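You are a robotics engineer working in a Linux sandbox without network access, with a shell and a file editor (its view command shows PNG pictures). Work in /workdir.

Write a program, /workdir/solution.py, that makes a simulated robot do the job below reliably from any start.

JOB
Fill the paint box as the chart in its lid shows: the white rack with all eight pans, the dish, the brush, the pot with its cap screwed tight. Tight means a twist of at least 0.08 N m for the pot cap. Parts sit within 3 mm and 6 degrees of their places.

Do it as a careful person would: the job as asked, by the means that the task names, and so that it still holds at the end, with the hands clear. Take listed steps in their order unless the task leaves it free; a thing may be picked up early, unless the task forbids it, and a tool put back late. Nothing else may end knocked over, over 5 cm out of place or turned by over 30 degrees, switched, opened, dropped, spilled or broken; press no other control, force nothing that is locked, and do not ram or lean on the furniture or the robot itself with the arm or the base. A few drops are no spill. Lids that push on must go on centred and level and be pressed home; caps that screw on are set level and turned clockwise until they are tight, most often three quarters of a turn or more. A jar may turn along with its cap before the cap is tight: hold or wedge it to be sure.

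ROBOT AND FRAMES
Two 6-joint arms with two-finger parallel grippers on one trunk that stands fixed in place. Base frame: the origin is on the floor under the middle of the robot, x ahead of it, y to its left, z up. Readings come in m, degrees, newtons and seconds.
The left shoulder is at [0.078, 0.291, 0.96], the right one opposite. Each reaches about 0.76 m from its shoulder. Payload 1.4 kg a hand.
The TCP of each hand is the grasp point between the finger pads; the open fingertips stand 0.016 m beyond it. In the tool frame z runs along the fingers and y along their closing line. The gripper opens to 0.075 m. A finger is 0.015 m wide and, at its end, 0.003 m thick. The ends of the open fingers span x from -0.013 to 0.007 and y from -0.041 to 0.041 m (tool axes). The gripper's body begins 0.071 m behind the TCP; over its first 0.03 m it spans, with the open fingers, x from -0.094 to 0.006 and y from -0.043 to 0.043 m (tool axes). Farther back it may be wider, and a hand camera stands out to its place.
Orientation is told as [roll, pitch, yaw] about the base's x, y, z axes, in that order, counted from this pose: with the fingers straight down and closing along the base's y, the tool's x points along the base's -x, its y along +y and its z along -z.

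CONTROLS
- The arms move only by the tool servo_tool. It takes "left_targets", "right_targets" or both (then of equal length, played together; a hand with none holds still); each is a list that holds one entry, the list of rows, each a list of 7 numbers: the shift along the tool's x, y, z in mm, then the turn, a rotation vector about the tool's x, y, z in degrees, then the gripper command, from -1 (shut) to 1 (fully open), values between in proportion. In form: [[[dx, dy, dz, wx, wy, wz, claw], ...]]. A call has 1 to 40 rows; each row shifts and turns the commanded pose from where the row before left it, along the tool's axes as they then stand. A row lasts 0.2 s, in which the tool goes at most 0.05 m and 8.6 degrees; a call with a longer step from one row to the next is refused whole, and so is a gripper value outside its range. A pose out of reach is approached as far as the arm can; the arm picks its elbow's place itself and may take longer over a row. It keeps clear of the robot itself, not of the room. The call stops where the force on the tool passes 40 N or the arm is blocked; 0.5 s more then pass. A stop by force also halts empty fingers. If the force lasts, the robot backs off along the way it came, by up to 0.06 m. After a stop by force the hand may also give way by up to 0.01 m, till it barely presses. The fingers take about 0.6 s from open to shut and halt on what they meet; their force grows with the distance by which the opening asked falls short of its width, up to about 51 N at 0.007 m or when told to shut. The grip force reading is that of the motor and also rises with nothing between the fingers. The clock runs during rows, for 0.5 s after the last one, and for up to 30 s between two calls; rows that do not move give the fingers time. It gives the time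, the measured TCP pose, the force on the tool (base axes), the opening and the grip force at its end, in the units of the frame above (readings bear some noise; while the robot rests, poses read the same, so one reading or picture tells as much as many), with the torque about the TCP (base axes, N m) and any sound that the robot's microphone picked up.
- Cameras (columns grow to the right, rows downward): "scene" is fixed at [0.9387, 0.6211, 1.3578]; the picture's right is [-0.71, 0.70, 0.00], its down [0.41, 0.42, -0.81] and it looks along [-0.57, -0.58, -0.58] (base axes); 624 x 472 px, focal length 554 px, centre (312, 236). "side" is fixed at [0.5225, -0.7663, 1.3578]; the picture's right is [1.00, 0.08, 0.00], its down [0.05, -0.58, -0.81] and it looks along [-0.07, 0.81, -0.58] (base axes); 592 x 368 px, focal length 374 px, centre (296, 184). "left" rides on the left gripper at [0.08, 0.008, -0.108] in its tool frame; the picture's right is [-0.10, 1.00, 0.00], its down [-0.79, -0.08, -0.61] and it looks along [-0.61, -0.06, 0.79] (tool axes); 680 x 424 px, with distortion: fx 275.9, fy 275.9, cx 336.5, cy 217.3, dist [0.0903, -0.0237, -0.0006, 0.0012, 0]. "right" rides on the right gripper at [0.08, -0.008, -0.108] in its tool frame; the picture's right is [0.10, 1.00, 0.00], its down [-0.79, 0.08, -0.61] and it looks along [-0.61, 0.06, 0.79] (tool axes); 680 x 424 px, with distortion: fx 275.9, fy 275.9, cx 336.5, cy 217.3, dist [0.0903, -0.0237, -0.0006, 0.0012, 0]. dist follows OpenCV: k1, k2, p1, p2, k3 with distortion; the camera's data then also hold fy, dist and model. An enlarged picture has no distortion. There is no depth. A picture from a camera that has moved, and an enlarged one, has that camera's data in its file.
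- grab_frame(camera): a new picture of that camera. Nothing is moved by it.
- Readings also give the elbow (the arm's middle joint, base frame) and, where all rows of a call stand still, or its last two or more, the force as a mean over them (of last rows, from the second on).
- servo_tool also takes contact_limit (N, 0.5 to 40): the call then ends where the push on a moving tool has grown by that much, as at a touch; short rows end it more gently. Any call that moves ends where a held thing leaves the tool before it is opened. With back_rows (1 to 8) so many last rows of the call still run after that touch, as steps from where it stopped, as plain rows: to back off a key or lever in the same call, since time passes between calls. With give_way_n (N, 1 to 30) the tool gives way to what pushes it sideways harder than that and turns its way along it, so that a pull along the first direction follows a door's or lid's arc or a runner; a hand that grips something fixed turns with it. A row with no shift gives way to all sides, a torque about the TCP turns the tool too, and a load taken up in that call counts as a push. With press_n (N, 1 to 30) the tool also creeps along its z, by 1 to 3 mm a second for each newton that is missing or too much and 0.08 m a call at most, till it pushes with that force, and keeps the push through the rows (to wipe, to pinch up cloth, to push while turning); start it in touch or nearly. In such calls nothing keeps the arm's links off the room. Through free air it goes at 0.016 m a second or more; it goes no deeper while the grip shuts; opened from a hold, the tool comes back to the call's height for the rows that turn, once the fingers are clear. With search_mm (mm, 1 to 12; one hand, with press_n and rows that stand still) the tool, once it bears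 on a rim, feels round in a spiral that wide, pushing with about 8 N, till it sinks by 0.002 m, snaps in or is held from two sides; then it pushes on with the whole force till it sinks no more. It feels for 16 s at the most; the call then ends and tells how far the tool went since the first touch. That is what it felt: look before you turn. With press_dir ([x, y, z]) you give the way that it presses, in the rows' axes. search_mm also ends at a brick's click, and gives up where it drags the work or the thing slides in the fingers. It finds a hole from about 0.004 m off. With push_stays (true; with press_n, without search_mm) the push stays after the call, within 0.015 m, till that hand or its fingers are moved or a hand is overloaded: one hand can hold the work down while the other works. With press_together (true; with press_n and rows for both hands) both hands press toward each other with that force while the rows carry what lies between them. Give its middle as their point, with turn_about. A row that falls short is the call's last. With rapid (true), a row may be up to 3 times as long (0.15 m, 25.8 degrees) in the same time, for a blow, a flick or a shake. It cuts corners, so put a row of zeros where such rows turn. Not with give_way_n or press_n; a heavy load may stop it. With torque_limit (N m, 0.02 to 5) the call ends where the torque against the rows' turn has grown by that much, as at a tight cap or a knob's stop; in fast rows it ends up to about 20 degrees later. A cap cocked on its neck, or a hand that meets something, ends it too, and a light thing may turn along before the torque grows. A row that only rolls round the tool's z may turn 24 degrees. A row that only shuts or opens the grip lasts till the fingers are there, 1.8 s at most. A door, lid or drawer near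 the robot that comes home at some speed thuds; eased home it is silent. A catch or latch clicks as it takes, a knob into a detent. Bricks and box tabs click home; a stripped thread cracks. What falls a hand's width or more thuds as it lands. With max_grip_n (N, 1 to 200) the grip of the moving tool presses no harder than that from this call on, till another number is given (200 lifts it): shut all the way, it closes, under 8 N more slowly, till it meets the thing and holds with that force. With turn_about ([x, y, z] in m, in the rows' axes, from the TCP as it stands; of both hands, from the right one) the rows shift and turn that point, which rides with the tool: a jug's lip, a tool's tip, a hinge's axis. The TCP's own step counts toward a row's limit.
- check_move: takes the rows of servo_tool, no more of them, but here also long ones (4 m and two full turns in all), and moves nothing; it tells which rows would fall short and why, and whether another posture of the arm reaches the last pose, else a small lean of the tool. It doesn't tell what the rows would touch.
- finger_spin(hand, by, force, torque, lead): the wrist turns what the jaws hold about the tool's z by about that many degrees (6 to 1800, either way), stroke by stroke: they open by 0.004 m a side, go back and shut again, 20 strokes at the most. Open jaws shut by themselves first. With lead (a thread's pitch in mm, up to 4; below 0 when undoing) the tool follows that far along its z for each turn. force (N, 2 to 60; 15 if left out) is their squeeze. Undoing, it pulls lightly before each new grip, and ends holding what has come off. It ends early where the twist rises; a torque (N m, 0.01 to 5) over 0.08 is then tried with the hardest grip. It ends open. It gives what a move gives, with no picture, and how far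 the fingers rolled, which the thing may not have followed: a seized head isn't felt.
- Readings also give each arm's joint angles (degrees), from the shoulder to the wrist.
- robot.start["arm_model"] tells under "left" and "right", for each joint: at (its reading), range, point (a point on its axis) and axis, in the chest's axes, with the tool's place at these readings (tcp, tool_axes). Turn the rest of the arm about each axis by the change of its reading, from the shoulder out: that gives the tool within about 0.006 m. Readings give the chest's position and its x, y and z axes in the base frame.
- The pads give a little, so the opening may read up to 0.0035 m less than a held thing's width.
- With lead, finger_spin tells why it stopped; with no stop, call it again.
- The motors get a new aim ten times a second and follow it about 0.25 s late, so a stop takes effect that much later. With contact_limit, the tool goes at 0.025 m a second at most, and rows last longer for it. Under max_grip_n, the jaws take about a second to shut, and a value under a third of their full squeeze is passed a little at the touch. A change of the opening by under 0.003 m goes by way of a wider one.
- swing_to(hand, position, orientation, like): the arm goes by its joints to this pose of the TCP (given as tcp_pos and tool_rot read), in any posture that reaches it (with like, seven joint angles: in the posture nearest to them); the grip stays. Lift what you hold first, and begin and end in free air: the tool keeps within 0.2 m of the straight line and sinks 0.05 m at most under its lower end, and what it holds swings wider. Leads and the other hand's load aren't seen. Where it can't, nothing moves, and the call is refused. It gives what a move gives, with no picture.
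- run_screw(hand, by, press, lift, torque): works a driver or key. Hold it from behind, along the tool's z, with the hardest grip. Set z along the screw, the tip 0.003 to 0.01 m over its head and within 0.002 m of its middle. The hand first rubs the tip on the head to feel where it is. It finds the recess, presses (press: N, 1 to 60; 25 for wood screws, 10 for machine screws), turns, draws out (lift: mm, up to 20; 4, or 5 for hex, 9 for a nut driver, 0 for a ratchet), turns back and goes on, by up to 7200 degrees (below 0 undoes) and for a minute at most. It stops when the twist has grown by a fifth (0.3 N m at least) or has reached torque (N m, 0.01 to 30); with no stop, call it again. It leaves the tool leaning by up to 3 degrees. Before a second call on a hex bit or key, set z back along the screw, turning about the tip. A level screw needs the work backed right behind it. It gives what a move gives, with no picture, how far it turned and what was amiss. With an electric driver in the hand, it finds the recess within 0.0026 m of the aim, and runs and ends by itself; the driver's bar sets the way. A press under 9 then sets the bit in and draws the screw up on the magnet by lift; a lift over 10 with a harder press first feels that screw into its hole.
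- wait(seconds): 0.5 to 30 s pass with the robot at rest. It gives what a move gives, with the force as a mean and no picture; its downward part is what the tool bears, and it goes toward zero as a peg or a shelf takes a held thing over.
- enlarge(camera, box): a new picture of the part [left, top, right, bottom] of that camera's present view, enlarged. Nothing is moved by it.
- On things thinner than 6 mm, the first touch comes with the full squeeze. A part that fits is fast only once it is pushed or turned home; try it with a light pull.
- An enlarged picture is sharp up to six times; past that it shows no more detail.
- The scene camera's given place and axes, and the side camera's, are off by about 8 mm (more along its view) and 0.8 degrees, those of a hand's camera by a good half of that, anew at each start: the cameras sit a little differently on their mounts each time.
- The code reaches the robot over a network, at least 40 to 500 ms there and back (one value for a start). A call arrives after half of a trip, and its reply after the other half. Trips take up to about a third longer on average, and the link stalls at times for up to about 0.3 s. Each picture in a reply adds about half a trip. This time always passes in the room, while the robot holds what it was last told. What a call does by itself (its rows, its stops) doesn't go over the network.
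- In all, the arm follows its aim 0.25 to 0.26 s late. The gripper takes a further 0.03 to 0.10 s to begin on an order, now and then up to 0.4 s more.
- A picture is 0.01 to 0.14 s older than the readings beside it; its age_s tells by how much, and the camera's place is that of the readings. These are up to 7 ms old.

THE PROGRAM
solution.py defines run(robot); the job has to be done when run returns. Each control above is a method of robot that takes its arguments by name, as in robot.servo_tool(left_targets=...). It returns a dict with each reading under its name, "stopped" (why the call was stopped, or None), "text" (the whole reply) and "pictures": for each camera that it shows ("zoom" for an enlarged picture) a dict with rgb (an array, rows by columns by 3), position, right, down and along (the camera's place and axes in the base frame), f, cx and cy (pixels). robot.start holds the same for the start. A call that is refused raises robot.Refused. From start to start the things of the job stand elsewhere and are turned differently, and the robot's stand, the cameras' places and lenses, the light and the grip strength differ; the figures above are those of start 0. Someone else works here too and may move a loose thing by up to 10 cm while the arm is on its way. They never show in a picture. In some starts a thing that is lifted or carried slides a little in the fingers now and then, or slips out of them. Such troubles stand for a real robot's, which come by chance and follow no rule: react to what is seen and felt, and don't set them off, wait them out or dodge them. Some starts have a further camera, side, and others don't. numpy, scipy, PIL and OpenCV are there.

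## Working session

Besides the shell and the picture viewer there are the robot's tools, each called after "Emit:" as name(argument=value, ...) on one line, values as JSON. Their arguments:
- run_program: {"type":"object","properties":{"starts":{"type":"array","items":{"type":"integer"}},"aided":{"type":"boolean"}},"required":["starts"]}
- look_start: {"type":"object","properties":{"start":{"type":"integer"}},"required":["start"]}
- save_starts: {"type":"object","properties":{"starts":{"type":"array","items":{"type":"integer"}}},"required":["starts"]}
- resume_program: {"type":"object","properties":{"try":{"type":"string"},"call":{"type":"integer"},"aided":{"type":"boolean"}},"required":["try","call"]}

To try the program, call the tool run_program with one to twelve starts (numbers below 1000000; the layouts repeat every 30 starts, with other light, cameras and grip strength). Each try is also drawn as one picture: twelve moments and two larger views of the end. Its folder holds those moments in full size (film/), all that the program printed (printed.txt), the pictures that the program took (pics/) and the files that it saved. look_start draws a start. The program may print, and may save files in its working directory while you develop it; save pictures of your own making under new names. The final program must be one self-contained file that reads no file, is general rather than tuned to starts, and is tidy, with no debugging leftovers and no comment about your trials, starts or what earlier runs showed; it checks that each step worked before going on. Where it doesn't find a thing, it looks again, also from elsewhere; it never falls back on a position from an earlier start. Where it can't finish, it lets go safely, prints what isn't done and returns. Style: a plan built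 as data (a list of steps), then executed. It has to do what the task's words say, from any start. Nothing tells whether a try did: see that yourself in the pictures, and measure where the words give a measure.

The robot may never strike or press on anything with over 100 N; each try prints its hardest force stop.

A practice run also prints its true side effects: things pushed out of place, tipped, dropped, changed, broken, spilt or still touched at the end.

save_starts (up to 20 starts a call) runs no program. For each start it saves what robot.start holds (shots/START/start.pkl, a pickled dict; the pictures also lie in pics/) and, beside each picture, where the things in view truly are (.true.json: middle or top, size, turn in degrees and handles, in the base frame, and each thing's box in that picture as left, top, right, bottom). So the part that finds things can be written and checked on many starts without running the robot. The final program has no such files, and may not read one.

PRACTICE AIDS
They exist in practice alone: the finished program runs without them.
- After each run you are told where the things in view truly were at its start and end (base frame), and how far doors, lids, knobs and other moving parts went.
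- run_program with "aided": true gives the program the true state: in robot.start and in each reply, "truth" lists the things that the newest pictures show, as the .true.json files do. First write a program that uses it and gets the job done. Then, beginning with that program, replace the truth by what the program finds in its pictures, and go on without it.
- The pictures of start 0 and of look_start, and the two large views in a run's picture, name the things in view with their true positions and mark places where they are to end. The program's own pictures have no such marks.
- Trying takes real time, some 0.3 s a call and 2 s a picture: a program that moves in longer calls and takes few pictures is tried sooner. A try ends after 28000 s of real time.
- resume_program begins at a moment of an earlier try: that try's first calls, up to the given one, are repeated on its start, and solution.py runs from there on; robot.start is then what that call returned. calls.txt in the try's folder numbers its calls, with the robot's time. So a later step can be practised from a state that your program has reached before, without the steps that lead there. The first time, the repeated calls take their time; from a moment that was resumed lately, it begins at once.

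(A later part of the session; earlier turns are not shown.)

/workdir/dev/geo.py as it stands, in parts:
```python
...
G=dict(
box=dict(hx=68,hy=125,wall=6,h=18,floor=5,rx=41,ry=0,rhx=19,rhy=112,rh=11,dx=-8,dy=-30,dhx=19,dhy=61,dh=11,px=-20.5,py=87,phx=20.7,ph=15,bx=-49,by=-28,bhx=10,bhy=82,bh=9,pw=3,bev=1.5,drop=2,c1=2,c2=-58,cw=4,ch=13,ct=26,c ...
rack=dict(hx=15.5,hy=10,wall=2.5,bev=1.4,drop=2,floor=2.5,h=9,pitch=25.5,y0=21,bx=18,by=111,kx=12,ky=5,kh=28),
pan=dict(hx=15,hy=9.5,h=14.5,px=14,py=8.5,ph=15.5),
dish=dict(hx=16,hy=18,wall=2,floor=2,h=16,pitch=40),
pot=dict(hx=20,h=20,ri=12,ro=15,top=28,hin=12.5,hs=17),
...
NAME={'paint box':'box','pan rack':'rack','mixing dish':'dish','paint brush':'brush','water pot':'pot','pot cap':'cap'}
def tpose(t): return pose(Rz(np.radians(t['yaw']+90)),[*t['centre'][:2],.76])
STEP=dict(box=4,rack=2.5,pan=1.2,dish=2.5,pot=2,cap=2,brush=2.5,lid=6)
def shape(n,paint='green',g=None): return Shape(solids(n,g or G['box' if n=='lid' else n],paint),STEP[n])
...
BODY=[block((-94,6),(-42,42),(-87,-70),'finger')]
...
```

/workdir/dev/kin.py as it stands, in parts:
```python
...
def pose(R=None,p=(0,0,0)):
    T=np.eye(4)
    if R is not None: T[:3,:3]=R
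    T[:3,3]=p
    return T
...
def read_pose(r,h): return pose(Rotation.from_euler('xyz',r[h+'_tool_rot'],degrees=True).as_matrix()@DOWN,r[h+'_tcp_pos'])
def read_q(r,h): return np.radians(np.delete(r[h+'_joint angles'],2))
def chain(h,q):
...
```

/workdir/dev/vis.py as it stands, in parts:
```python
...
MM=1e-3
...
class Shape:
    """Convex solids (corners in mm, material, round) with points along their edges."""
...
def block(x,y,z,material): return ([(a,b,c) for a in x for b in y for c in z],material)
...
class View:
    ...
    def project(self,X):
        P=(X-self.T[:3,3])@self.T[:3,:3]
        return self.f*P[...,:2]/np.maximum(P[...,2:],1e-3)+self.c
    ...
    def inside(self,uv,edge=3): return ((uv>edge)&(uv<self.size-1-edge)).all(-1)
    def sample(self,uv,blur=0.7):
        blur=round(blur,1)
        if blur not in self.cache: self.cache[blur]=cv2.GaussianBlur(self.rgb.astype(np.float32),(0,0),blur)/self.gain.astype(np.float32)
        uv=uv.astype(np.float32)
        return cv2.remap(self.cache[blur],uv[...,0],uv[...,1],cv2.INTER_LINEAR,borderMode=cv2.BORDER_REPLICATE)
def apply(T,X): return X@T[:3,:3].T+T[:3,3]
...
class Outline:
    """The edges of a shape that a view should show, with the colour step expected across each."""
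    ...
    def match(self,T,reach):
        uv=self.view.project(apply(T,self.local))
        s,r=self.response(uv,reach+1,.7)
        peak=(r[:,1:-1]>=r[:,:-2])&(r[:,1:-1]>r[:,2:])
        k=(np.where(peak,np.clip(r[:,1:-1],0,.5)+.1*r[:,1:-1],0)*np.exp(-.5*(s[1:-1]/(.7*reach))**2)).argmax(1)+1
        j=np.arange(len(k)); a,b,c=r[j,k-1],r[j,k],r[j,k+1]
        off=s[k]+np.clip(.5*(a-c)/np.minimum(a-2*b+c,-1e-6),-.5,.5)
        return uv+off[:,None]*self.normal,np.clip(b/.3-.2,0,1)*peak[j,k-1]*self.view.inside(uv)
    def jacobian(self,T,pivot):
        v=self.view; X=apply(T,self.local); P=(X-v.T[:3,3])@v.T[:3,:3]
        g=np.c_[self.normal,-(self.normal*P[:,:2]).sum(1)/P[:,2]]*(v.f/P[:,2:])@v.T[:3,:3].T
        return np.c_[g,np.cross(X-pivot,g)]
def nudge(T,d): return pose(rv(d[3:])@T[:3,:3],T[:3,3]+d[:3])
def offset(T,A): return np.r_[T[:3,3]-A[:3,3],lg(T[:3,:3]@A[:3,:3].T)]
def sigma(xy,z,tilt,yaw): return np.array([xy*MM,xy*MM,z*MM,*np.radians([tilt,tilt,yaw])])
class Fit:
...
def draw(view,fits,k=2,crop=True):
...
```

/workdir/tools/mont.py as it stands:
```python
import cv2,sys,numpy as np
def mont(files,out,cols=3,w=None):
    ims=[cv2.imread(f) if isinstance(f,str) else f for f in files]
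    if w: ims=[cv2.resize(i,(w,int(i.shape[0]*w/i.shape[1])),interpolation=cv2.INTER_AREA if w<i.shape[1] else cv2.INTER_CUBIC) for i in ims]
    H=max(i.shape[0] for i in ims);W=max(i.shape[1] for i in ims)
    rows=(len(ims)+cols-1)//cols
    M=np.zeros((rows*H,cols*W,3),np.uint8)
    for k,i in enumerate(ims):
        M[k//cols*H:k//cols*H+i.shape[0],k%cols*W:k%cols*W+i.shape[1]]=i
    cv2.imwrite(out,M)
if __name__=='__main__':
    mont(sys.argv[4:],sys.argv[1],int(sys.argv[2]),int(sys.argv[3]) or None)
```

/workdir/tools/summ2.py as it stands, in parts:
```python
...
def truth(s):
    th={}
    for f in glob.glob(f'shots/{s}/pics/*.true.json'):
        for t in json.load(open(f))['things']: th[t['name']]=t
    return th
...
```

View /workdir/view/a.png

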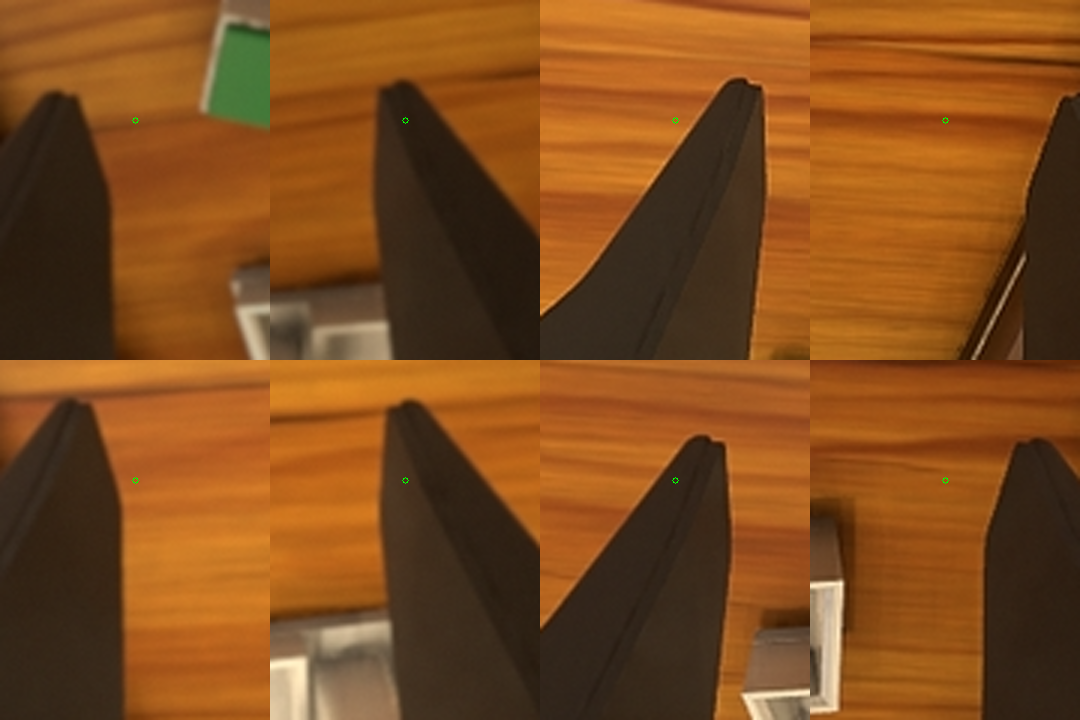

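```bash
cd /workdir; cat > tools/fb.py <<'E'
import sys,pickle,time,json; sys.path.insert(0,'dev');sys.path.insert(0,'tools')
from geo import *
from mont import mont
def owner(shape,pts):
    A=[];off=0
    for c in shape.corners:
        h=ConvexHull(c);E={tuple(sorted((t[i],t[j]))) for t in h.simplices for i,j in((0,1),(1,2),(0,2))}
        A+=[(a+off,b+off) for a,b in E];off+=len(c)
    A=np.array(A);V=np.vstack(shape.corners);a,d=V[A[:,0]],V[A[:,1]]-V[A[:,0]]
    t=np.clip(((pts[:,None]-a)*d).sum(2)/(d*d).sum(1),0,1);e=np.linalg.norm(a+t[...,None]*d-pts[:,None],axis=2)+1e-6*np.linalg.norm(d,axis=1)
    k=e.argmin(1);return A[k],t[np.arange(len(k)),k]
# z, back x, front x, inner y, outer y
L=np.array([(16,-6.5,6.5,0,2.4),(-3,-24,6.5,0,7),(-20,-40,6.5,0,14),(-40,-62,6.5,0,22),(-55,-96,6.5,2,24)],float)
free=[(0,1),(0,3),(0,4),(1,0),(1,1),(1,4),(2,1),(2,4),(3,0),(3,1),(3,4),(4,4),(4,1),(1,2),(2,2),(3,2),(1,3),(2,3),(3,3)]
def sol(L,w):
    w=w*500
    return [([(x,s*(w+y),z) for z,x0,x1,y0,y1 in L[k:k+2] for x in(x0,x1) for y in(y0,y1)],'finger') for s in(-1,1) for k in range(len(L)-1)]
obs=[]
for run in [f'007_start{st}' for st in (3,4,11,15)]+['006_start0']:
    log,P=pickle.load(open(f'runs/{run}/log.pkl','rb'))
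    for p in P:
        if p['tag']=='fingers':
            v=View(p);T=read_pose(p['read'],p['cam']);v.T=inv(T)@v.T;obs.append(dict(key=(run,p['cam']),w=p['read'][p['cam']+'_width'],v=v))
keys=list(dict.fromkeys(o['key'] for o in obs));M={}
for k in keys:
    os=[o for o in obs if o['key']==k]
    for o in os: o['v'].T=os[0]['v'].T
    o=max(os,key=lambda o:o['w']);v=o['v'];S=Shape(sol(L,o['w']),1.5);ol=Outline(v,S,np.eye(4),gap=3);best=(-9,)
    for dz in (-.008,-.004,0,.004,.008):
      for dx in np.arange(-.014,.0141,.001):
        for dy in np.arange(-.014,.0141,.001):
            d=v.T[:3,:3]@[dx,dy,dz];uv=v.project(ol.local+d);e=ol.normal*6
            s=np.clip(((v.sample(uv+e,2)-v.sample(uv-e,2))*ol.axis).sum(1)[:,None] if False else ((v.sample((uv+e)[None],2)-v.sample((uv-e)[None],2))[0]*ol.axis).sum(1),-.2,.6).mean()
            if s>best[0]: best=(s,d)
    M[k]=pose(None,best[1]);print(k,best)
L0=L.copy();NG=len(free);N=NG+6*len(keys)+len(obs);dw=np.zeros(len(obs))
for it in range(12):
    H=np.zeros((N,N));g=np.zeros(N);res=[]
    for j,o in enumerate(obs):
        v=o['v'];w=max(o['w']+dw[j]*MM,1e-5);S=Shape(sol(L,w),1.);T=M[o['key']];ol=Outline(v,S,T,gap=2.5)
        q,st=ol.match(T,(12,10,8,6,5,4)[min(it,5)]);r=((q-v.project(apply(T,ol.local)))*ol.normal).sum(1)
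        ok=(ol.labels=='table').any(1)&(ol.local[:,2]>-.042)
        c=(5,4,3,2,1.5,1.2)[min(it,5)];wt=ok*st/(1+(r/c)**2)**2*.15;Jp=ol.jacobian(T,v.T[:3,3]);ab,t=owner(S,ol.local);J=np.zeros((len(r),N));V0=np.vstack(S.corners)
        def col(V): dV=(np.vstack([np.asarray(s[0],float) for s in V])*MM-V0)/.01;return ((dV[ab[:,0]]*(1-t[:,None])+dV[ab[:,1]]*t[:,None])@T[:3,:3].T*Jp[:,:3]).sum(1)
        for c,ij in enumerate(free): A=L.copy();A[ij]+=.01;J[:,c]=col(sol(A,w))
        J[:,NG+6*len(keys)+j]=col(sol(L,w+1e-5));c=NG+6*keys.index(o['key']);J[:,c:c+6]=Jp
        H+=J.T@(J*wt[:,None]);g+=J.T@(wt*r);res+=list(r[ok&(st>.5)])
        f=Fit();f.count=1;f.T=T;f.outline=ol;f.r=r;f.strength=st*ok;o['f']=f
    for c,ij in enumerate(free): s=.7 if ij[1] in(2,3) else 5;H[c,c]+=1/s**2;g[c]-=(L[ij]-L0[ij])/s**2
    def twist(k): eye=[o for o in obs if o['key']==k][0]['v'].T[:3,3];return eye,np.r_[apply(M[k],eye)-eye,lg(M[k][:3,:3])]
    for i,k in enumerate(keys): c=NG+6*i;s=sigma(4,4,.4,.4);H[range(c,c+6),range(c,c+6)]+=1/s**2;g[c:c+6]-=twist(k)[1]/s**2
    c=NG+6*len(keys);H[range(c,N),range(c,N)]+=1/.15**2;g[c:]-=dw/.15**2
    d=np.linalg.solve(H,g);dw+=d[c:]
    for c,ij in enumerate(free): L[ij]+=d[c]
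    for i,k in enumerate(keys): e=d[NG+6*i:NG+6*i+6];piv=twist(k)[0];M[k]=pose(rv(e[3:]),piv-rv(e[3:])@piv+e[:3])@M[k]
    print(it,np.median(np.abs(res)).round(2),np.percentile(np.abs(res),90).round(2))
print(L.round(2),dw.round(2))
C=np.linalg.inv(H);print(np.sqrt(np.diag(C))[:NG].round(2),(np.sqrt(np.diag(C))[NG:NG+6]*[1e3,1e3,1e3,57,57,57]).round(2))
for k in keys: print(k,(twist(k)[1]*[1e3,1e3,1e3,57.3,57.3,57.3]).round(2))
pickle.dump((L,M),open('view/mount.pkl','wb'))
mont([draw(obs[j]['v'],[obs[j]['f']],1,False) for j in (4,7,9,14)],'view/a.png',2)
E
python tools/fb.py
```

```text
('007_start3', 'left') (np.float64(0.28794741599943174), array([ 0.0012, -0.0029, -0.0094]))
('007_start3', 'right') (np.float64(0.34223304389763526), array([ 0.0008,  0.007 , -0.01  ]))
('007_start4', 'left') (np.float64(0.28065279065479937), array([-0.0002,  0.003 , -0.005 ]))
('007_start4', 'right') (np.float64(0.4303420592576938), array([-0.0004,  0.0031, -0.0056]))
('007_start11', 'left') (np.float64(0.3968559774923357), array([ 0.0019, -0.0028, -0.0038]))
('007_start11', 'right') (np.float64(0.42307057093966727), array([ 0.0014,  0.0049, -0.0094]))
('007_start15', 'left') (np.float64(0.3021773621393828), array([ 0.0009,  0.0001, -0.0044]))
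('007_start15', 'right') (np.float64(0.47002900252528546), array([-0.0016, -0.0009, -0.0062]))
('006_start0', 'right') (np.float64(0.4430773357490201), array([ 0.006 ,  0.0034, -0.0057]))
0 3.33 8.45
1 1.05 3.75
2 0.53 1.98
3 0.45 1.37
4 0.47 1.34
5 0.47 1.52
6 0.46 1.79
7 0.43 2.06
8 0.39 2.39
9 0.36 2.56
10 0.34 2.57
11 0.33 2.52
[[ 16.    -5.73   6.5   -0.11   2.66]
 [ -9.63 -27.08   6.24   0.38   7.28]
 [-20.   -37.51   8.1    1.36   9.27]
 [-43.18 -55.67   8.19   2.02  18.84]
 [-55.   -96.     6.5    2.    24.  ]] [-0.1   0.09  0.08 -0.05 -0.04  0.01  0.06 -0.04 -0.13  0.03  0.1  -0.06 -0.1   0.12 -0.   -0.03 -0.12  0.17 -0.06  0.01 -0.09  0.11 -0.12  0.05 -0.1   0.12  0.15 -0.13
 -0.14  0.12  0.25 -0.2  -0.19  0.21  0.02  0.14 -0.07]
[0.29 0.06 0.08 0.51 0.54 0.12 0.6  0.14 3.77 2.97 1.57 5.   5.   0.22 0.19 0.26 0.07 0.09 0.21] [0.41 0.3  0.44 0.1  0.2  0.11]
('007_start3', 'left') [ 2.84 -2.7  -6.16  0.32 -0.41 -0.17]
('007_start3', 'right') [ 1.95  7.25 -6.19 -0.27  0.03  0.15]
('007_start4', 'left') [ 2.61  1.99 -6.58  0.24  0.01 -0.55]
('007_start4', 'right') [ 0.39  3.21 -0.94 -0.93 -0.12  0.58]
('007_start11', 'left') [ 3.43 -2.29 -2.69 -0.21 -0.18  0.49]
('007_start11', 'right') [ 1.51  3.29 -3.98 -0.23 -0.15 -0.4 ]
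('007_start15', 'left') [ 2.27  0.84 -4.34  0.47  0.14  0.01]
('007_start15', 'right') [-1.92 -1.17 -0.46 -0.12 -0.02 -0.24]
('006_start0', 'right') [ 6.52  3.67 -2.43  0.05 -0.02  0.09]
```

View /workdir/view/a.png

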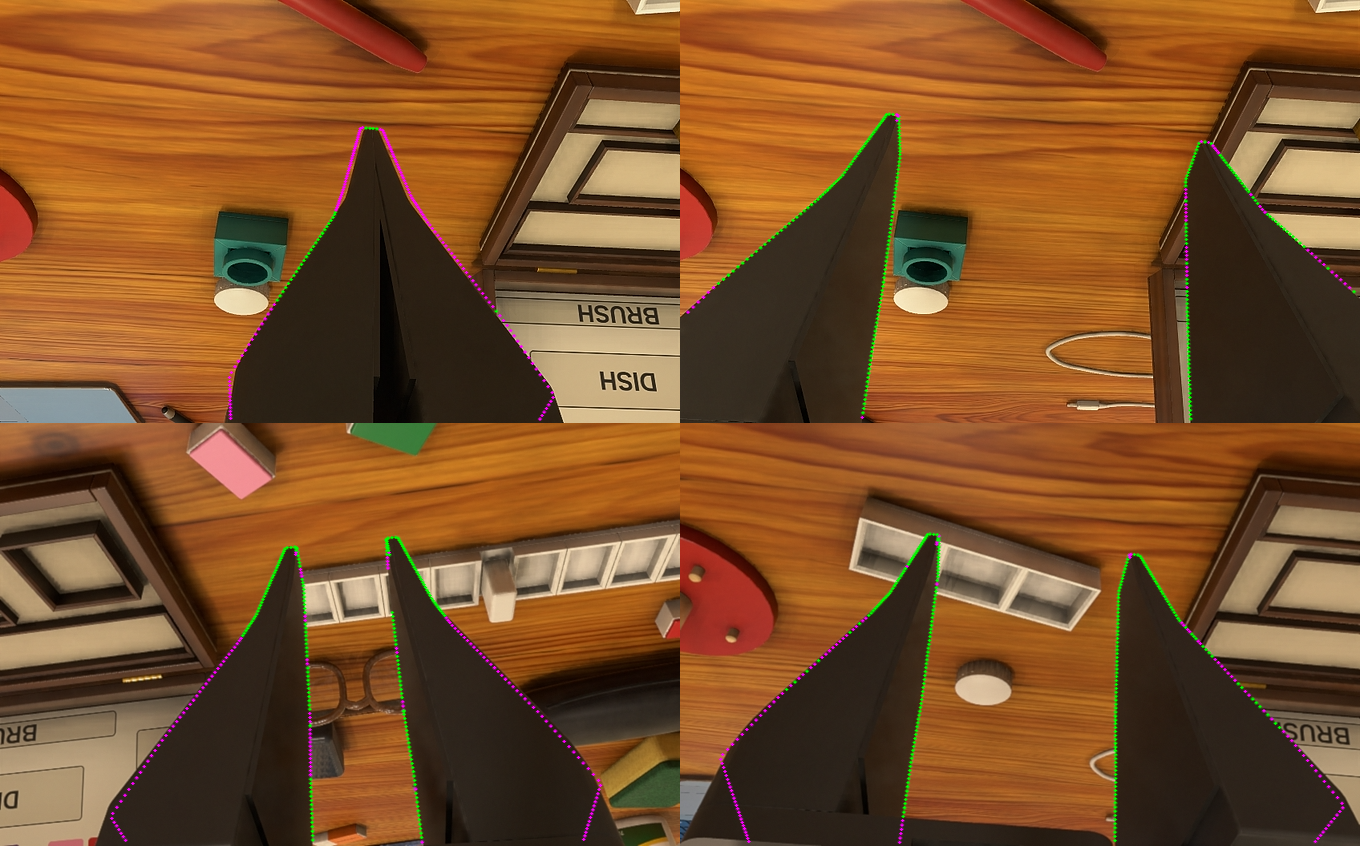

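```bash
cd /workdir; sed -i "s/if p\['tag'\]=='fingers':/if p['tag']=='fingers' and p['read'][p['cam']+'_width']>.01:/; s/for j in (4,7,9,14)/for j in (3,5,9,14)/" tools/fb.py; python tools/fb.py | tail -20
```

```text
7 0.18 0.71
8 0.18 0.71
9 0.18 0.7
10 0.18 0.7
11 0.18 0.7
[[ 16.    -5.65   6.5   -0.     2.84]
 [-10.37 -27.71   6.32   0.53   7.59]
 [-20.   -37.58   6.67   1.51  11.15]
 [-41.85 -55.42   6.42   2.28  20.54]
 [-55.   -96.     6.5    2.    24.  ]] [ 0.02  0.05 -0.01 -0.12  0.03  0.01 -0.1   0.05  0.01  0.01 -0.05  0.03  0.09 -0.13  0.08  0.   -0.18  0.12  0.01  0.1  -0.07  0.    0.21 -0.14 -0.12  0.21 -0.06  0.02]
[0.29 0.06 0.08 0.44 0.49 0.11 0.59 0.2  3.67 3.01 1.58 5.   5.   0.22 0.23 0.28 0.07 0.09 0.21] [0.41 0.35 0.44 0.1  0.2  0.13]
('007_start3', 'left') [ 2.46 -3.36 -5.65  0.11 -0.38 -0.26]
('007_start3', 'right') [ 0.99  7.69 -6.48 -0.07  0.39  0.19]
('007_start4', 'left') [ 2.    1.76 -6.28  0.15  0.1  -0.56]
('007_start4', 'right') [-0.04  3.72 -0.61 -0.75 -0.07  0.67]
('007_start11', 'left') [ 3.54 -2.58 -2.06 -0.46 -0.22  0.38]
('007_start11', 'right') [ 0.92  3.9  -3.68 -0.04 -0.05 -0.3 ]
('007_start15', 'left') [ 1.65  0.46 -4.13  0.36  0.22 -0.02]
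('007_start15', 'right') [-2.29 -0.68 -0.03  0.06  0.02 -0.21]
('006_start0', 'right') [ 5.98  4.03 -2.1   0.17  0.07  0.12]
```

```bash
cd /workdir; cat > tools/c1.py <<'E'
import sys,pickle,time,json; sys.path.insert(0,'dev');sys.path.insert(0,'tools')
from geo import *
from mont import mont
GG=json.load(open('dev/G.json'))
for n,ks in dict(box=['h','floor','rh','dh','ph','bh','ch'],rack=['floor','h','kh'],pan=['h','ph'],dish=['floor','h'],pot=['h','top'],cap=['h']).items():
    for k in ks: GG[n][k]+=.8
G.update(GG)
L,M=pickle.load(open('view/mount.pkl','rb'))
def sol(L,w):
    w=w*500
    return [([(x,s*(w+y),z) for z,x0,x1,y0,y1 in L[k:k+2] for x in(x0,x1) for y in(y0,y1)],'finger') for s in(-1,1) for k in range(len(L)-1)]
L2=L.copy();L2[:,4]+=1.5;L2[3:,4]+=4;L2=np.vstack([L2,[-70,-96,6.5,2,30]])
H=Shape(sol(L2,.075)+BODY,5)
S={n:shape(n) for n in STEP}
PAN={c:shape('pan',c) for c in 'yellow orange red pink purple blue green black'.split()}
st=int(sys.argv[1]);run=f'007_start{st}'
log,P=pickle.load(open(f'runs/{run}/log.pkl','rb'));truth=P[-1]['truth'];items=[]
for nm,t in truth.items():
    if nm in NAME: items.append((S[NAME[nm]],tpose(t)))
    if 'paint pan' in nm: items.append((PAN[nm.split()[0]],tpose(t)))
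lid=(S['lid'],tpose(truth['paint box']))
out=[];ims=[]
for j,p in enumerate(P):
    if p['tag']!='cal': continue
    h=p['cam'];v=View(p);Tr=read_pose(p['read'],h);v0=[q for q in P if q['cam']==h and q['tag']=='fingers'][1];C=inv(M[run,h])@inv(read_pose(v0['read'],h))@View(v0).T
    v.T=Tr@C;T0=v.T.copy()
    def outlines(gap): 
        hand=(H,v.T@inv(C));O=[(Outline(v,s,T,[i for i in items if i[1] is not T]+[lid,hand],400,gap),T) for s,T in items]
        return [(o,T) for o,T in O if len(o.local)>8]
    for span,step,blur in ((8,1,2.2),(1.5,.375,1.)):
        O=outlines(2)
        if not O: break
        X=np.vstack([apply(T,o.local) for o,T in O]);nr=np.vstack([o.normal for o,T in O]);ax=np.vstack([o.axis for o,T in O]);wt=np.concatenate([o.weight for o,T in O])
        k=np.random.default_rng(0).permutation(len(X))[:300];X,nr,ax,wt=X[k],nr[k],ax[k],wt[k]
        g=np.radians(np.arange(-span,span+.01,step));W=np.stack(np.meshgrid(g,g,g[::2]*.75),-1).reshape(-1,3);Rs=Rotation.from_rotvec(W).as_matrix()
        Pc=(X-v.T[:3,3])@v.T[:3,:3];Q=np.einsum('nij,mi->nmj',Rs,Pc);uv=v.f*Q[...,:2]/np.maximum(Q[...,2:],1e-3)+v.c;e=nr*(1+1.2*blur)
        sc=(np.clip(((v.sample(uv+e,blur)-v.sample(uv-e,blur))*ax).sum(2),-.15,.5)*v.inside(uv))@wt/wt.sum()*2
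        v.T=v.T@pose(Rs[sc.argmax()])
    if not O: continue
    info0=np.diag(1/sigma(15,15,6,6)**2)
    for stage,reach in enumerate((12,10,7,5,3,3)):
        if stage%2==0: O=outlines(1.5)
        ms=[o.match(T,reach) for o,T in O]
        for it in range(4):
            A=np.zeros((6,6));b=np.zeros(6);num=den=0;fits=[]
            for (o,T),(q,s) in zip(O,ms):
                r=((q-v.project(apply(T,o.local)))*o.normal).sum(1);J=-o.jacobian(T,v.T[:3,3]);c=max(.8,reach*(.6,.45,.3,.25)[it]);w=o.weight*s/(1+(r/c)**2)**2
                w=w*min(1,25/max(w.sum(),1e-9))/.5**2;A+=J.T@(J*w[:,None]);b+=J.T@(w*r);num+=(o.weight*s*np.exp(-.5*(r/1.3)**2)).sum();den+=o.weight.sum()
                f=Fit();f.count=1;f.T=T;f.outline=o;f.r=r;f.strength=s;fits.append(f)
            v.T=nudge(v.T,np.linalg.solve(A+info0,b-info0@offset(v.T,T0)))
    sd=np.sqrt(np.diag(np.linalg.inv(A+info0)))*[1e3,1e3,1e3,57,57,57]
    out.append(dict(st=st,h=h,j=j,T=v.T.copy(),T0=T0,C=C,info=A,quality=num/max(den,1e-9),read=p['read'],cmd=p['cmd'][h],sd=sd))
    if st==3: print(h,j,round(num/max(den,1e-9),2),(offset(v.T,T0)*[1e3,1e3,1e3,57.3,57.3,57.3]).round(1),sd.round(1))
    if j in (5,8,36,40): ims.append(draw(v,fits,1,False))
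pickle.dump(out,open(f'view/cal{st}.pkl','wb'))
if st==3: mont(ims,'view/a.png',2)
E
time (python tools/c1.py 3 & python tools/c1.py 4; wait)
```

```text
left 4 0.77 [ 2.6  7.2 -1.9  2.1  0.6 -2.2] [0.1 0.1 0.2 0.  0.  0. ]
left 5 0.67 [-3.7  4.3  0.9  1.   1.3 -2.6] [0.2 0.3 0.3 0.1 0.1 0.1]
left 6 0.59 [ 6.7  2.5  2.8  0.6  1.1 -2.4] [0.2 0.2 0.3 0.1 0.1 0. ]
left 7 0.69 [ 3.3  8.7 -6.5  2.9  0.4 -2.1] [0.1 0.1 0.2 0.  0.  0. ]
left 8 0.7 [ 5.6 -1.7 -0.1  1.3 -1.  -2.1] [0.2 0.1 0.2 0.  0.1 0. ]
left 9 0.72 [ 1.   5.   0.5  1.5  1.1 -2.5] [0.1 0.1 0.2 0.  0.1 0. ]
left 10 0.6 [ 2.5  3.6  2.3  1.7  0.8 -2.1] [0.1 0.1 0.1 0.  0.  0. ]
left 11 0.61 [ 6.1  4.4  2.   1.2  0.1 -1.9] [0.1 0.1 0.1 0.  0.  0. ]
left 12 0.73 [-0.8  1.8  3.  -0.2  0.5 -2.4] [0.2 0.3 0.2 0.1 0.1 0. ]
left 13 0.56 [ 7.4 -0.2 -0.4  1.4  0.1 -2.2] [0.3 0.1 0.2 0.  0.1 0. ]
left 14 0.68 [-2.   0.5  1.1  0.4  0.1 -2.2] [0.3 0.3 0.2 0.1 0.1 0. ]
left 15 0.57 [ 6.8  3.1  1.4  0.8  0.7 -2.1] [0.3 0.2 0.1 0.1 0.1 0. ]
left 16 0.61 [ 4.   2.7  2.2  0.8  1.1 -2.6] [0.1 0.1 0.1 0.  0.  0. ]
left 17 0.66 [ 4.3  4.7  1.3  1.4  0.  -1.7] [0.2 0.1 0.1 0.  0.  0. ]
left 18 0.69 [ 3.8  5.3  1.6  0.8  0.5 -2.1] [0.1 0.1 0.1 0.  0.  0. ]
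left 19 0.67 [ 2.7  7.2 -2.1  2.5  0.6 -2. ] [0.2 0.2 0.2 0.  0.1 0. ]
left 20 0.71 [-0.1  3.3  1.4  1.6  1.  -2.1] [0.1 0.2 0.1 0.  0.  0. ]
left 21 0.75 [-3.7 -0.  -1.4  0.7 -0.1 -2.4] [0.3 0.3 0.2 0.1 0.1 0. ]
left 22 0.72 [ 0.5  7.6  0.7  1.1  0.8 -2.3] [0.2 0.2 0.2 0.1 0.1 0. ]
left 23 0.65 [ 6.3  1.5 -0.3  1.5 -0.5 -1.8] [0.2 0.1 0.2 0.  0.1 0. ]
left 24 0.71 [ 5.8  5.5  0.1  1.2  0.7 -2.3] [0.1 0.1 0.1 0.  0.  0. ]
left 25 0.7 [-2.6  1.5 -0.6  0.6  0.2 -2.5] [0.2 0.2 0.2 0.  0.1 0. ]
left 26 0.54 [ 5.7 -0.2  0.6  0.7  0.5 -2. ] [0.2 0.1 0.2 0.  0.1 0. ]
left 27 0.75 [ 2.9  4.7  1.8  0.5  0.4 -2.1] [0.2 0.2 0.1 0.  0.1 0. ]
left 28 0.62 [ 5.1 -0.5  0.9  0.5  0.5 -2.4] [0.2 0.1 0.3 0.  0.1 0. ]
left 29 0.6 [ 2.9  5.8  0.4  2.6  0.1 -1.5] [0.1 0.1 0.1 0.  0.  0. ]
right 34 0.61 [-4.9 -1.6 -0.5  0.7 -1.7 -0.8] [0.3 0.1 0.3 0.  0.1 0. ]
right 35 0.68 [-2.4  1.  -1.7  0.7 -1.4 -0.6] [0.1 0.2 0.2 0.  0.  0. ]
right 36 0.82 [-2.6  0.8  0.6  0.6 -1.6 -0.1] [0.1 0.1 0.2 0.  0.  0. ]
right 37 0.73 [-2.4 -1.2  1.4  0.7 -1.5 -0.2] [0.2 0.4 0.3 0.1 0.1 0.1]
right 38 0.7 [-1.3 -1.  -1.6  0.2 -2.1 -0.8] [0.2 0.3 0.2 0.1 0.1 0. ]
right 39 0.65 [-2.1  0.1 -0.7  0.8 -1.6 -0.5] [0.2 0.2 0.2 0.  0.  0. ]
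right 40 0.81 [-2.7  1.   1.2  0.9 -1.2 -0.3] [0.1 0.1 0.1 0.  0.  0. ]
right 41 0.73 [-1.7  0.8 -1.5  1.  -1.2 -0.4] [0.3 0.3 0.2 0.  0.1 0. ]
right 42 0.85 [-4.9  3.  -1.7  0.7 -1.5 -0.4] [0.2 0.1 0.2 0.  0.1 0. ]
right 43 0.64 [-4.   2.  -1.5  0.6 -1.7 -0.3] [0.2 0.2 0.2 0.  0.1 0. ]
right 44 0.57 [-2.7  2.2 -3.   0.7 -1.8 -0.4] [0.3 0.2 0.2 0.  0.1 0. ]
right 45 0.69 [-0.8 -1.9  1.4  1.  -1.8 -0.6] [0.4 0.3 0.4 0.1 0.1 0.1]
right 46 0.77 [-2.4  0.2  1.4  1.1 -1.5  0.2] [0.4 0.6 0.6 0.1 0.1 0.1]
right 47 0.72 [-1.2 -1.3  1.   0.5 -1.7 -0.7] [0.2 0.1 0.2 0.  0.  0. ]
right 48 0.76 [-2.6  1.3 -1.3  1.  -1.2 -0.4] [0.1 0.1 0.1 0.  0.  0. ]
right 49 0.67 [-2.7  2.4 -0.7  0.7 -1.4 -0.2] [0.1 0.3 0.2 0.  0.1 0. ]
right 50 0.64 [-2.9  1.7  1.3  0.7 -1.3 -0.1] [0.1 0.1 0.1 0.  0.  0. ]
right 51 0.69 [-2.8  1.7  2.4  1.1 -1.1  0.2] [0.4 0.3 0.6 0.1 0.1 0.1]
right 52 0.75 [-0.6  0.9 -0.8  0.9 -1.5 -0.5] [0.1 0.1 0.1 0.  0.  0. ]
right 53 0.71 [-1.8  1.3 -0.5  0.8 -1.8 -0.4] [0.1 0.2 0.2 0.  0.  0. ]
right 54 0.7 [-4.7  1.5 -1.7  0.8 -1.7 -0.4] [0.2 0.1 0.1 0.  0.1 0. ]
right 55 0.7 [-2.1  0.9 -1.7  0.8 -1.4 -0.6] [0.1 0.1 0.1 0.  0.  0. ]
right 56 0.57 [-2.7  1.1 -3.1  0.6 -2.2 -0.4] [0.2 0.3 0.2 0.  0.1 0. ]
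right 57 0.83 [-3.  -0.  -1.7  0.6 -1.6 -0.7] [0.1 0.1 0.1 0.  0.  0. ]
right 58 0.78 [-3.3 -0.4  1.8  0.5 -1.2 -0.5] [0.2 0.2 0.2 0.  0.1 0. ]
right 59 0.65 [-2.6  2.6  1.   0.7 -1.3 -0. ] [0.1 0.2 0.3 0.  0.1 0. ]
real	0m38.054s
user	1m14.702s
sys	0m0.901s
```

```bash
cd /workdir; (python tools/c1.py 11 & python tools/c1.py 15; wait); cat > tools/c2.py <<'E'
import sys,pickle; sys.path.insert(0,'dev')
from geo import *
D=[o for st in (3,4,11,15) for o in pickle.load(open(f'view/cal{st}.pkl','rb')) if o['quality']>.45]
print(len(D))
def axes(h,q):
    F=chain(h,q);s=SIDE[h]
    return np.array([-s*F[0][:3,2],F[1][:3,1],F[2][:3,1],F[3][:3,1],s*F[4][:3,2],-s*F[5][:3,0]]),np.array([f[:3,3] for f in F[:6]]),F
def jac(h,q,p):
    a,o,F=axes(h,q);return np.vstack([np.cross(a,p-o).T,a.T])
def torque(h,q):
    a,o,F=axes(h,q)
    masses=[(1,apply(F[1],np.array([0,0,.13])),1.4),(2,apply(F[2],np.array([.12,0,.05])),1.0),(3,apply(F[3],np.array([.06,0,.04])),.45),(4,apply(F[4],np.array([.04,0,0])),.4),(5,apply(F[6],np.array([-.035,0,-.085])),.7)]
    return np.array([sum(np.cross(c-o[j],[0,0,-9.81*m])@a[j] for k,c,m in masses if k>=j) for j in range(6)])
for o in D:
    h=o['h'];q=read_q(o['read'],h);o['q']=q;o['qc']=ik(h,o['cmd']);p=o['T'][:3,3];T0=fk(h,q)@o['C']
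    o['e']=offset(o['T'],T0);o['J']=jac(h,q,p);o['tau']=torque(h,q);R=fk(h,q)[:3,:3]
    o['Jm']=np.block([[R,0*R],[0*R,R]]);sk=lambda v:np.array([[0,-v[2],v[1]],[v[2],0,-v[0]],[-v[1],v[0],0]])
    o['Jb']=np.block([[np.eye(3),-sk(p-[0.06,.3*SIDE[h],.96])],[0*R,np.eye(3)]]);o['lag']=o['qc']-q
pickle.dump(D,open('view/calD.pkl','wb'))
U=np.array([1e3,1e3,1e3,57.3,57.3,57.3])
def fit(parts,show=False):
    R=[];RJ=[]
    for st in (3,4,11,15):
      for h in SIDE:
        os=[o for o in D if o['st']==st and o['h']==h]
        def cols(o):
            J=o['J'];c=dict(off=(J/57.3,[3]*6),flex=(J*o['tau']/57.3,[.01,.3,.3,.6,1,1]),back=(J*np.tanh(o['lag']/.002)/57.3,[.3]*6),gsign=(J*np.tanh(o['tau']/.05)/57.3,[.01,.01,.01,.3,.3,.3]),mount=(o['Jm']/U,[2,2,2,.3,.3,.3]),base=(o['Jb']/U,[3,3,3,.5,.5,.5]),scale=(J*(o['q']-np.radians([0,30,80,60,90,0]))/57.3,[1]*6),
              sin=(J*np.sin(o['q'])/57.3,[1]*6),cos=(J*np.cos(o['q'])/57.3,[1]*6))
            return np.hstack([c[k][0] for k in parts]),np.concatenate([c[k][1] for k in parts])
        s=cols(os[0])[1];H=np.diag(1/s**2);g=0
        for o in os:
            A=cols(o)[0];W=np.linalg.inv(np.linalg.inv(o['info'])+np.diag((np.array([.4,.4,.4,.1,.1,.1])/U)**2));H=H+A.T@W@A;g=g+A.T@W@o['e']
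        x=np.linalg.solve(H,g);r=[(o['e']-cols(o)[0]@x)*U for o in os];R+=r;RJ+=[np.linalg.solve(o['J'],v/U)*57.3 for o,v in zip(os,r)]
        if show: print(st,h,' | '.join(k+' '+' '.join('%5.2f'%v for v in x[6*i:6*i+6]) for i,k in enumerate(parts)))
    print(parts,np.std(R,0).round(2),np.std(RJ,0).round(2))
for p in (['off'],['off','flex'],['off','mount'],['off','mount','flex'],['off','mount','back'],['off','mount','base'],['off','mount','scale'],['off','mount','sin','cos'],['off','mount','flex','back'],['off','mount','flex','back','gsign'],['off','mount','flex','back','base'],['off','mount','flex','back','scale']): fit(p)
fit(['off','mount','flex','back'],True)
print('tau',np.mean([o['tau'] for o in D],0),np.std([o['tau'] for o in D],0))
E
python tools/c2.py
```

```text
208
['off'] [1.86 2.11 1.94 0.35 0.44 0.23] [0.32 0.7  1.4  1.11 0.37 0.39]
['off', 'flex'] [1.86 2.07 1.48 0.34 0.38 0.23] [0.32 0.74 1.39 1.06 0.35 0.38]
['off', 'mount'] [1.79 2.   1.87 0.33 0.42 0.22] [0.3  0.67 1.34 1.06 0.36 0.36]
['off', 'mount', 'flex'] [1.69 1.96 1.42 0.31 0.34 0.22] [0.3  0.66 1.25 0.95 0.34 0.36]
['off', 'mount', 'back'] [1.57 1.7  1.79 0.33 0.4  0.2 ] [0.26 0.65 1.29 1.05 0.35 0.36]
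['off', 'mount', 'base'] [1.   1.29 1.14 0.24 0.4  0.21] [0.21 0.47 0.97 0.89 0.27 0.25]
['off', 'mount', 'scale'] [1.31 1.51 1.45 0.32 0.36 0.26] [0.22 0.61 1.16 0.94 0.34 0.36]
['off', 'mount', 'sin', 'cos'] [1.28 1.46 1.39 0.31 0.36 0.26] [0.22 0.59 1.14 0.93 0.33 0.35]
['off', 'mount', 'flex', 'back'] [1.52 1.68 1.4  0.3  0.34 0.19] [0.25 0.63 1.22 0.95 0.34 0.36]
['off', 'mount', 'flex', 'back', 'gsign'] [1.49 1.67 1.4  0.28 0.34 0.19] [0.25 0.62 1.21 0.96 0.32 0.35]
['off', 'mount', 'flex', 'back', 'base'] [0.89 0.95 0.96 0.19 0.29 0.15] [0.15 0.39 0.78 0.74 0.22 0.24]
['off', 'mount', 'flex', 'back', 'scale'] [1.22 1.36 1.36 0.29 0.32 0.24] [0.19 0.55 1.06 0.87 0.33 0.35]
3 left off -0.00  0.16 -3.35  1.37  0.60 -2.72 | mount -0.01 -0.98  0.76  0.13  0.07 -0.29 | flex  0.00  0.06  0.38  0.41  0.95  0.48 | back -0.26 -0.07  0.11  0.00  0.06  0.00
3 right off  0.13 -4.18  3.06 -1.99 -0.16  0.49 | mount  0.48 -0.08  3.30 -0.02 -0.25  0.10 | flex  0.00  0.23 -0.23  0.94  1.11  0.75 | back -0.16 -0.10 -0.02  0.03 -0.06 -0.04
4 left off  1.52 -4.96  5.56 -4.10  1.46 -1.87 | mount  2.60 -1.58  1.27 -0.37 -0.41 -0.75 | flex  0.00  0.26 -0.54  1.22  1.04 -0.14 | back  0.03 -0.13 -0.07  0.08 -0.03 -0.08
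4 right off  1.02 -1.36  0.83 -1.46  2.46  1.94 | mount -0.59  0.14 -0.64  0.18 -0.04  0.08 | flex  0.00  0.06  0.04  0.43  0.47  0.50 | back -0.14 -0.04 -0.03 -0.01 -0.07 -0.08
11 left off -0.95  1.32 -1.71  1.94 -0.28  0.17 | mount -0.25 -0.58 -0.60  0.08 -0.07 -0.07 | flex  0.00  0.02  0.01  0.87  0.24  0.59 | back -0.27 -0.04 -0.04 -0.01 -0.07  0.02
11 right off -0.17 -0.51 -0.05 -0.33 -0.18  0.22 | mount -0.85  0.31 -0.47 -0.01  0.13 -0.01 | flex  0.00  0.04  0.07  0.38  0.39 -0.11 | back -0.16 -0.02 -0.07 -0.08 -0.07 -0.01
15 left off -0.39  2.40 -2.56  2.66  0.15 -1.58 | mount  0.31 -1.83  0.33 -0.22  0.10 -0.14 | flex  0.00 -0.05 -0.03  0.79  0.13 -1.14 | back -0.24 -0.05  0.07  0.01 -0.07 -0.06
15 right off -0.76 -2.54  0.77 -0.44 -0.91  4.04 | mount  1.35 -0.10  4.17 -0.04 -0.30  0.08 | flex  0.00  0.14  0.01  0.89  1.79  0.11 | back -0.11 -0.03 -0.01 -0.10 -0.08 -0.05
['off', 'mount', 'flex', 'back'] [1.52 1.68 1.4  0.3  0.34 0.19] [0.25 0.63 1.22 0.95 0.34 0.36]
tau [ 0.     10.0429  5.2719  0.4    -0.0074 -0.0002] [0.     1.6553 0.2937 0.307  0.1378 0.0046]
```

```bash
cd /workdir; cat > tools/c3.py <<'E'
import sys,pickle; sys.path.insert(0,'dev')
from geo import *
D=pickle.load(open('view/calD.pkl','rb'))
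U=np.array([1e3,1e3,1e3,57.3,57.3,57.3])
sk=lambda v:np.array([[0,-v[2],v[1]],[v[2],0,-v[0]],[-v[1],v[0],0]])
def link(o,k):
    F=chain(o['h'],o['q'])[k];R=F[:3,:3];p=o['T'][:3,3]
    return np.block([[R,-sk(p-F[:3,3])@R],[0*R,R]])/U
def wrenchflex(o,k):
    F=chain(o['h'],o['q']);R=F[k][:3,:3]
    masses=[(1,apply(F[1],np.array([0,0,.13])),1.0),(2,apply(F[2],np.array([.12,0,.05])),.8),(3,apply(F[3],np.array([.06,0,.04])),.45),(4,apply(F[4],np.array([.04,0,0])),.4),(5,apply(F[6],np.array([-.035,0,-.085])),.7)]
    t=R.T@sum(np.cross(c-F[k][:3,3],[0,0,-9.81*m]) for j,c,m in masses if j>=k)
    return link(o,k)[:,3:]*t
def cols(o):
    J=o['J']/57.3;q=o['q']
    c=dict(off=(J,[2]*6),flex=(J*o['tau'],[.01,.3,.3,.6,1,1]),back=(J*np.tanh(o['lag']/.002),[.3]*6),lag=(J*o['lag']*57.3,[.3]*6),mount=(o['Jm']/U,[1,1,2,.2,.2,.2]),base=(o['Jb']/U,[3,3,3,1,1,1]),baseT=((o['Jb']/U)[:,:3],[5]*3),baseR=((o['Jb']/U)[:,3:],[1]*3),scale=(J*(q-np.radians([0,30,80,60,90,0])),[1]*6))
    for k in (1,2,3,4): c['h%d'%k]=(np.hstack([J*np.sin(k*q),J*np.cos(k*q)]),[.5]*12)
    c['linkT']=(np.hstack([link(o,k)[:,:3] for k in range(6)]),[1.5]*18);c['linkR']=(np.hstack([link(o,k)[:,3:] for k in range(6)]),[.5]*18)
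    c['wf']=(np.hstack([wrenchflex(o,k) for k in range(6)]),[.3]*9+[1]*9)
    return c
for o in D:o['c']=cols(o)
def fit(parts,show=False):
    R=[];per=[];ev=0
    for st in (3,4,11,15):
      for h in SIDE:
        os=[o for o in D if o['st']==st and o['h']==h]
        AA=[np.hstack([o['c'][k][0] for k in parts]) for o in os];s=np.concatenate([os[0]['c'][k][1] for k in parts]);H=np.diag(1/s**2);g=0
        Ws=[np.linalg.inv(np.linalg.inv(o['info'])+np.diag((np.array([.5,.5,.5,.12,.12,.12])/U)**2)) for o in os]
        for o,A,W in zip(os,AA,Ws): H=H+A.T@W@A;g=g+A.T@W@o['e']
        x=np.linalg.solve(H,g)
        r=[(o['e']-A@np.linalg.solve(H-A.T@W@A,g-A.T@W@o['e']))*U for o,A,W in zip(os,AA,Ws)];R+=r;per.append(np.sqrt(np.mean(np.square(r)[:,:3])))
        if show:
            i=0;t=''
            for k in parts: n=len(os[0]['c'][k][1]);t+=' | '+k+' '+' '.join('%5.2f'%v for v in x[i:i+n]);i+=n
            print(st,h[0],t)
    print(parts,np.std(R,0).round(2),np.round(per,1))
if __name__=='__main__':
  B=['off','mount','back']
  for p in ([],['baseT'],['baseR'],['base'],['base','flex'],['base','wf'],['base','h1'],['base','h2'],['base','h3'],['base','h4'],['base','linkT'],['base','linkR'],['base','linkR','flex'],['base','linkR','linkT','flex'],['base','linkR','linkT','flex','h1'],['base','linkR','linkT','flex','h2'],['base','linkR','linkT','flex','h3'],['base','linkR','linkT','flex','h4'],['base','linkR','linkT','wf'],['base','linkR','linkT','flex','lag']): fit(B+p)
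E
python tools/c3.py
```

```text
['off', 'mount', 'back'] [1.74 1.91 1.95 0.36 0.42 0.21] [1.4 1.7 2.7 1.  1.3 0.8 2.8 2.1]
['off', 'mount', 'back', 'baseT'] [1.07 1.22 1.52 0.34 0.41 0.18] [1.1 0.8 1.  0.8 1.1 0.9 1.9 2. ]
['off', 'mount', 'back', 'baseR'] [1.69 1.91 1.6  0.27 0.43 0.19] [1.2 1.6 2.4 0.9 1.2 0.7 2.7 2. ]
['off', 'mount', 'back', 'base'] [1.02 1.15 1.18 0.23 0.4  0.16] [0.8 0.6 0.8 0.7 1.  0.7 1.7 1.8]
['off', 'mount', 'back', 'base', 'flex'] [1.03 1.1  1.09 0.21 0.32 0.16] [0.8 0.5 0.8 0.7 0.8 0.7 1.7 1.8]
['off', 'mount', 'back', 'base', 'wf'] [1.   1.1  1.07 0.22 0.32 0.16] [0.8 0.5 0.8 0.7 0.8 0.7 1.7 1.7]
['off', 'mount', 'back', 'base', 'h1'] [1.06 1.1  1.1  0.21 0.33 0.17] [0.8 0.6 0.8 0.7 0.8 0.7 1.7 1.8]
['off', 'mount', 'back', 'base', 'h2'] [1.06 1.11 1.11 0.21 0.33 0.17] [0.8 0.6 0.8 0.7 0.8 0.7 1.7 1.8]
['off', 'mount', 'back', 'base', 'h3'] [1.05 1.11 1.11 0.21 0.34 0.17] [0.8 0.6 0.8 0.7 0.8 0.7 1.7 1.8]
['off', 'mount', 'back', 'base', 'h4'] [1.04 1.11 1.12 0.22 0.36 0.17] [0.8 0.6 0.8 0.7 0.8 0.7 1.7 1.8]
['off', 'mount', 'back', 'base', 'linkT'] [1.   1.11 1.1  0.23 0.4  0.16] [0.8 0.6 0.8 0.8 0.9 0.7 1.7 1.7]
['off', 'mount', 'back', 'base', 'linkR'] [1.04 1.18 1.17 0.23 0.4  0.18] [0.8 0.7 0.8 0.8 1.  0.7 1.7 1.8]
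['off', 'mount', 'back', 'base', 'linkR', 'flex'] [1.04 1.12 1.08 0.21 0.32 0.18] [0.8 0.6 0.8 0.8 0.9 0.7 1.7 1.7]
['off', 'mount', 'back', 'base', 'linkR', 'linkT', 'flex'] [1.02 1.13 1.08 0.21 0.32 0.18] [0.8 0.6 0.8 0.8 0.9 0.7 1.7 1.7]
['off', 'mount', 'back', 'base', 'linkR', 'linkT', 'flex', 'h1'] [1.03 1.14 1.09 0.21 0.32 0.2 ] [0.8 0.6 0.8 0.8 0.9 0.7 1.7 1.7]
['off', 'mount', 'back', 'base', 'linkR', 'linkT', 'flex', 'h2'] [1.04 1.14 1.1  0.21 0.32 0.2 ] [0.8 0.6 0.8 0.8 0.8 0.7 1.7 1.8]
['off', 'mount', 'back', 'base', 'linkR', 'linkT', 'flex', 'h3'] [1.05 1.15 1.11 0.21 0.32 0.2 ] [0.8 0.6 0.8 0.8 0.8 0.7 1.8 1.8]
['off', 'mount', 'back', 'base', 'linkR', 'linkT', 'flex', 'h4'] [1.05 1.15 1.12 0.21 0.32 0.2 ] [0.8 0.6 0.8 0.8 0.8 0.7 1.8 1.8]
['off', 'mount', 'back', 'base', 'linkR', 'linkT', 'wf'] [1.02 1.14 1.08 0.21 0.32 0.18] [0.8 0.6 0.8 0.8 0.9 0.7 1.7 1.7]
['off', 'mount', 'back', 'base', 'linkR', 'linkT', 'flex', 'lag'] [1.03 1.15 1.09 0.21 0.32 0.18] [0.8 0.6 0.8 0.8 0.9 0.7 1.8 1.7]
```

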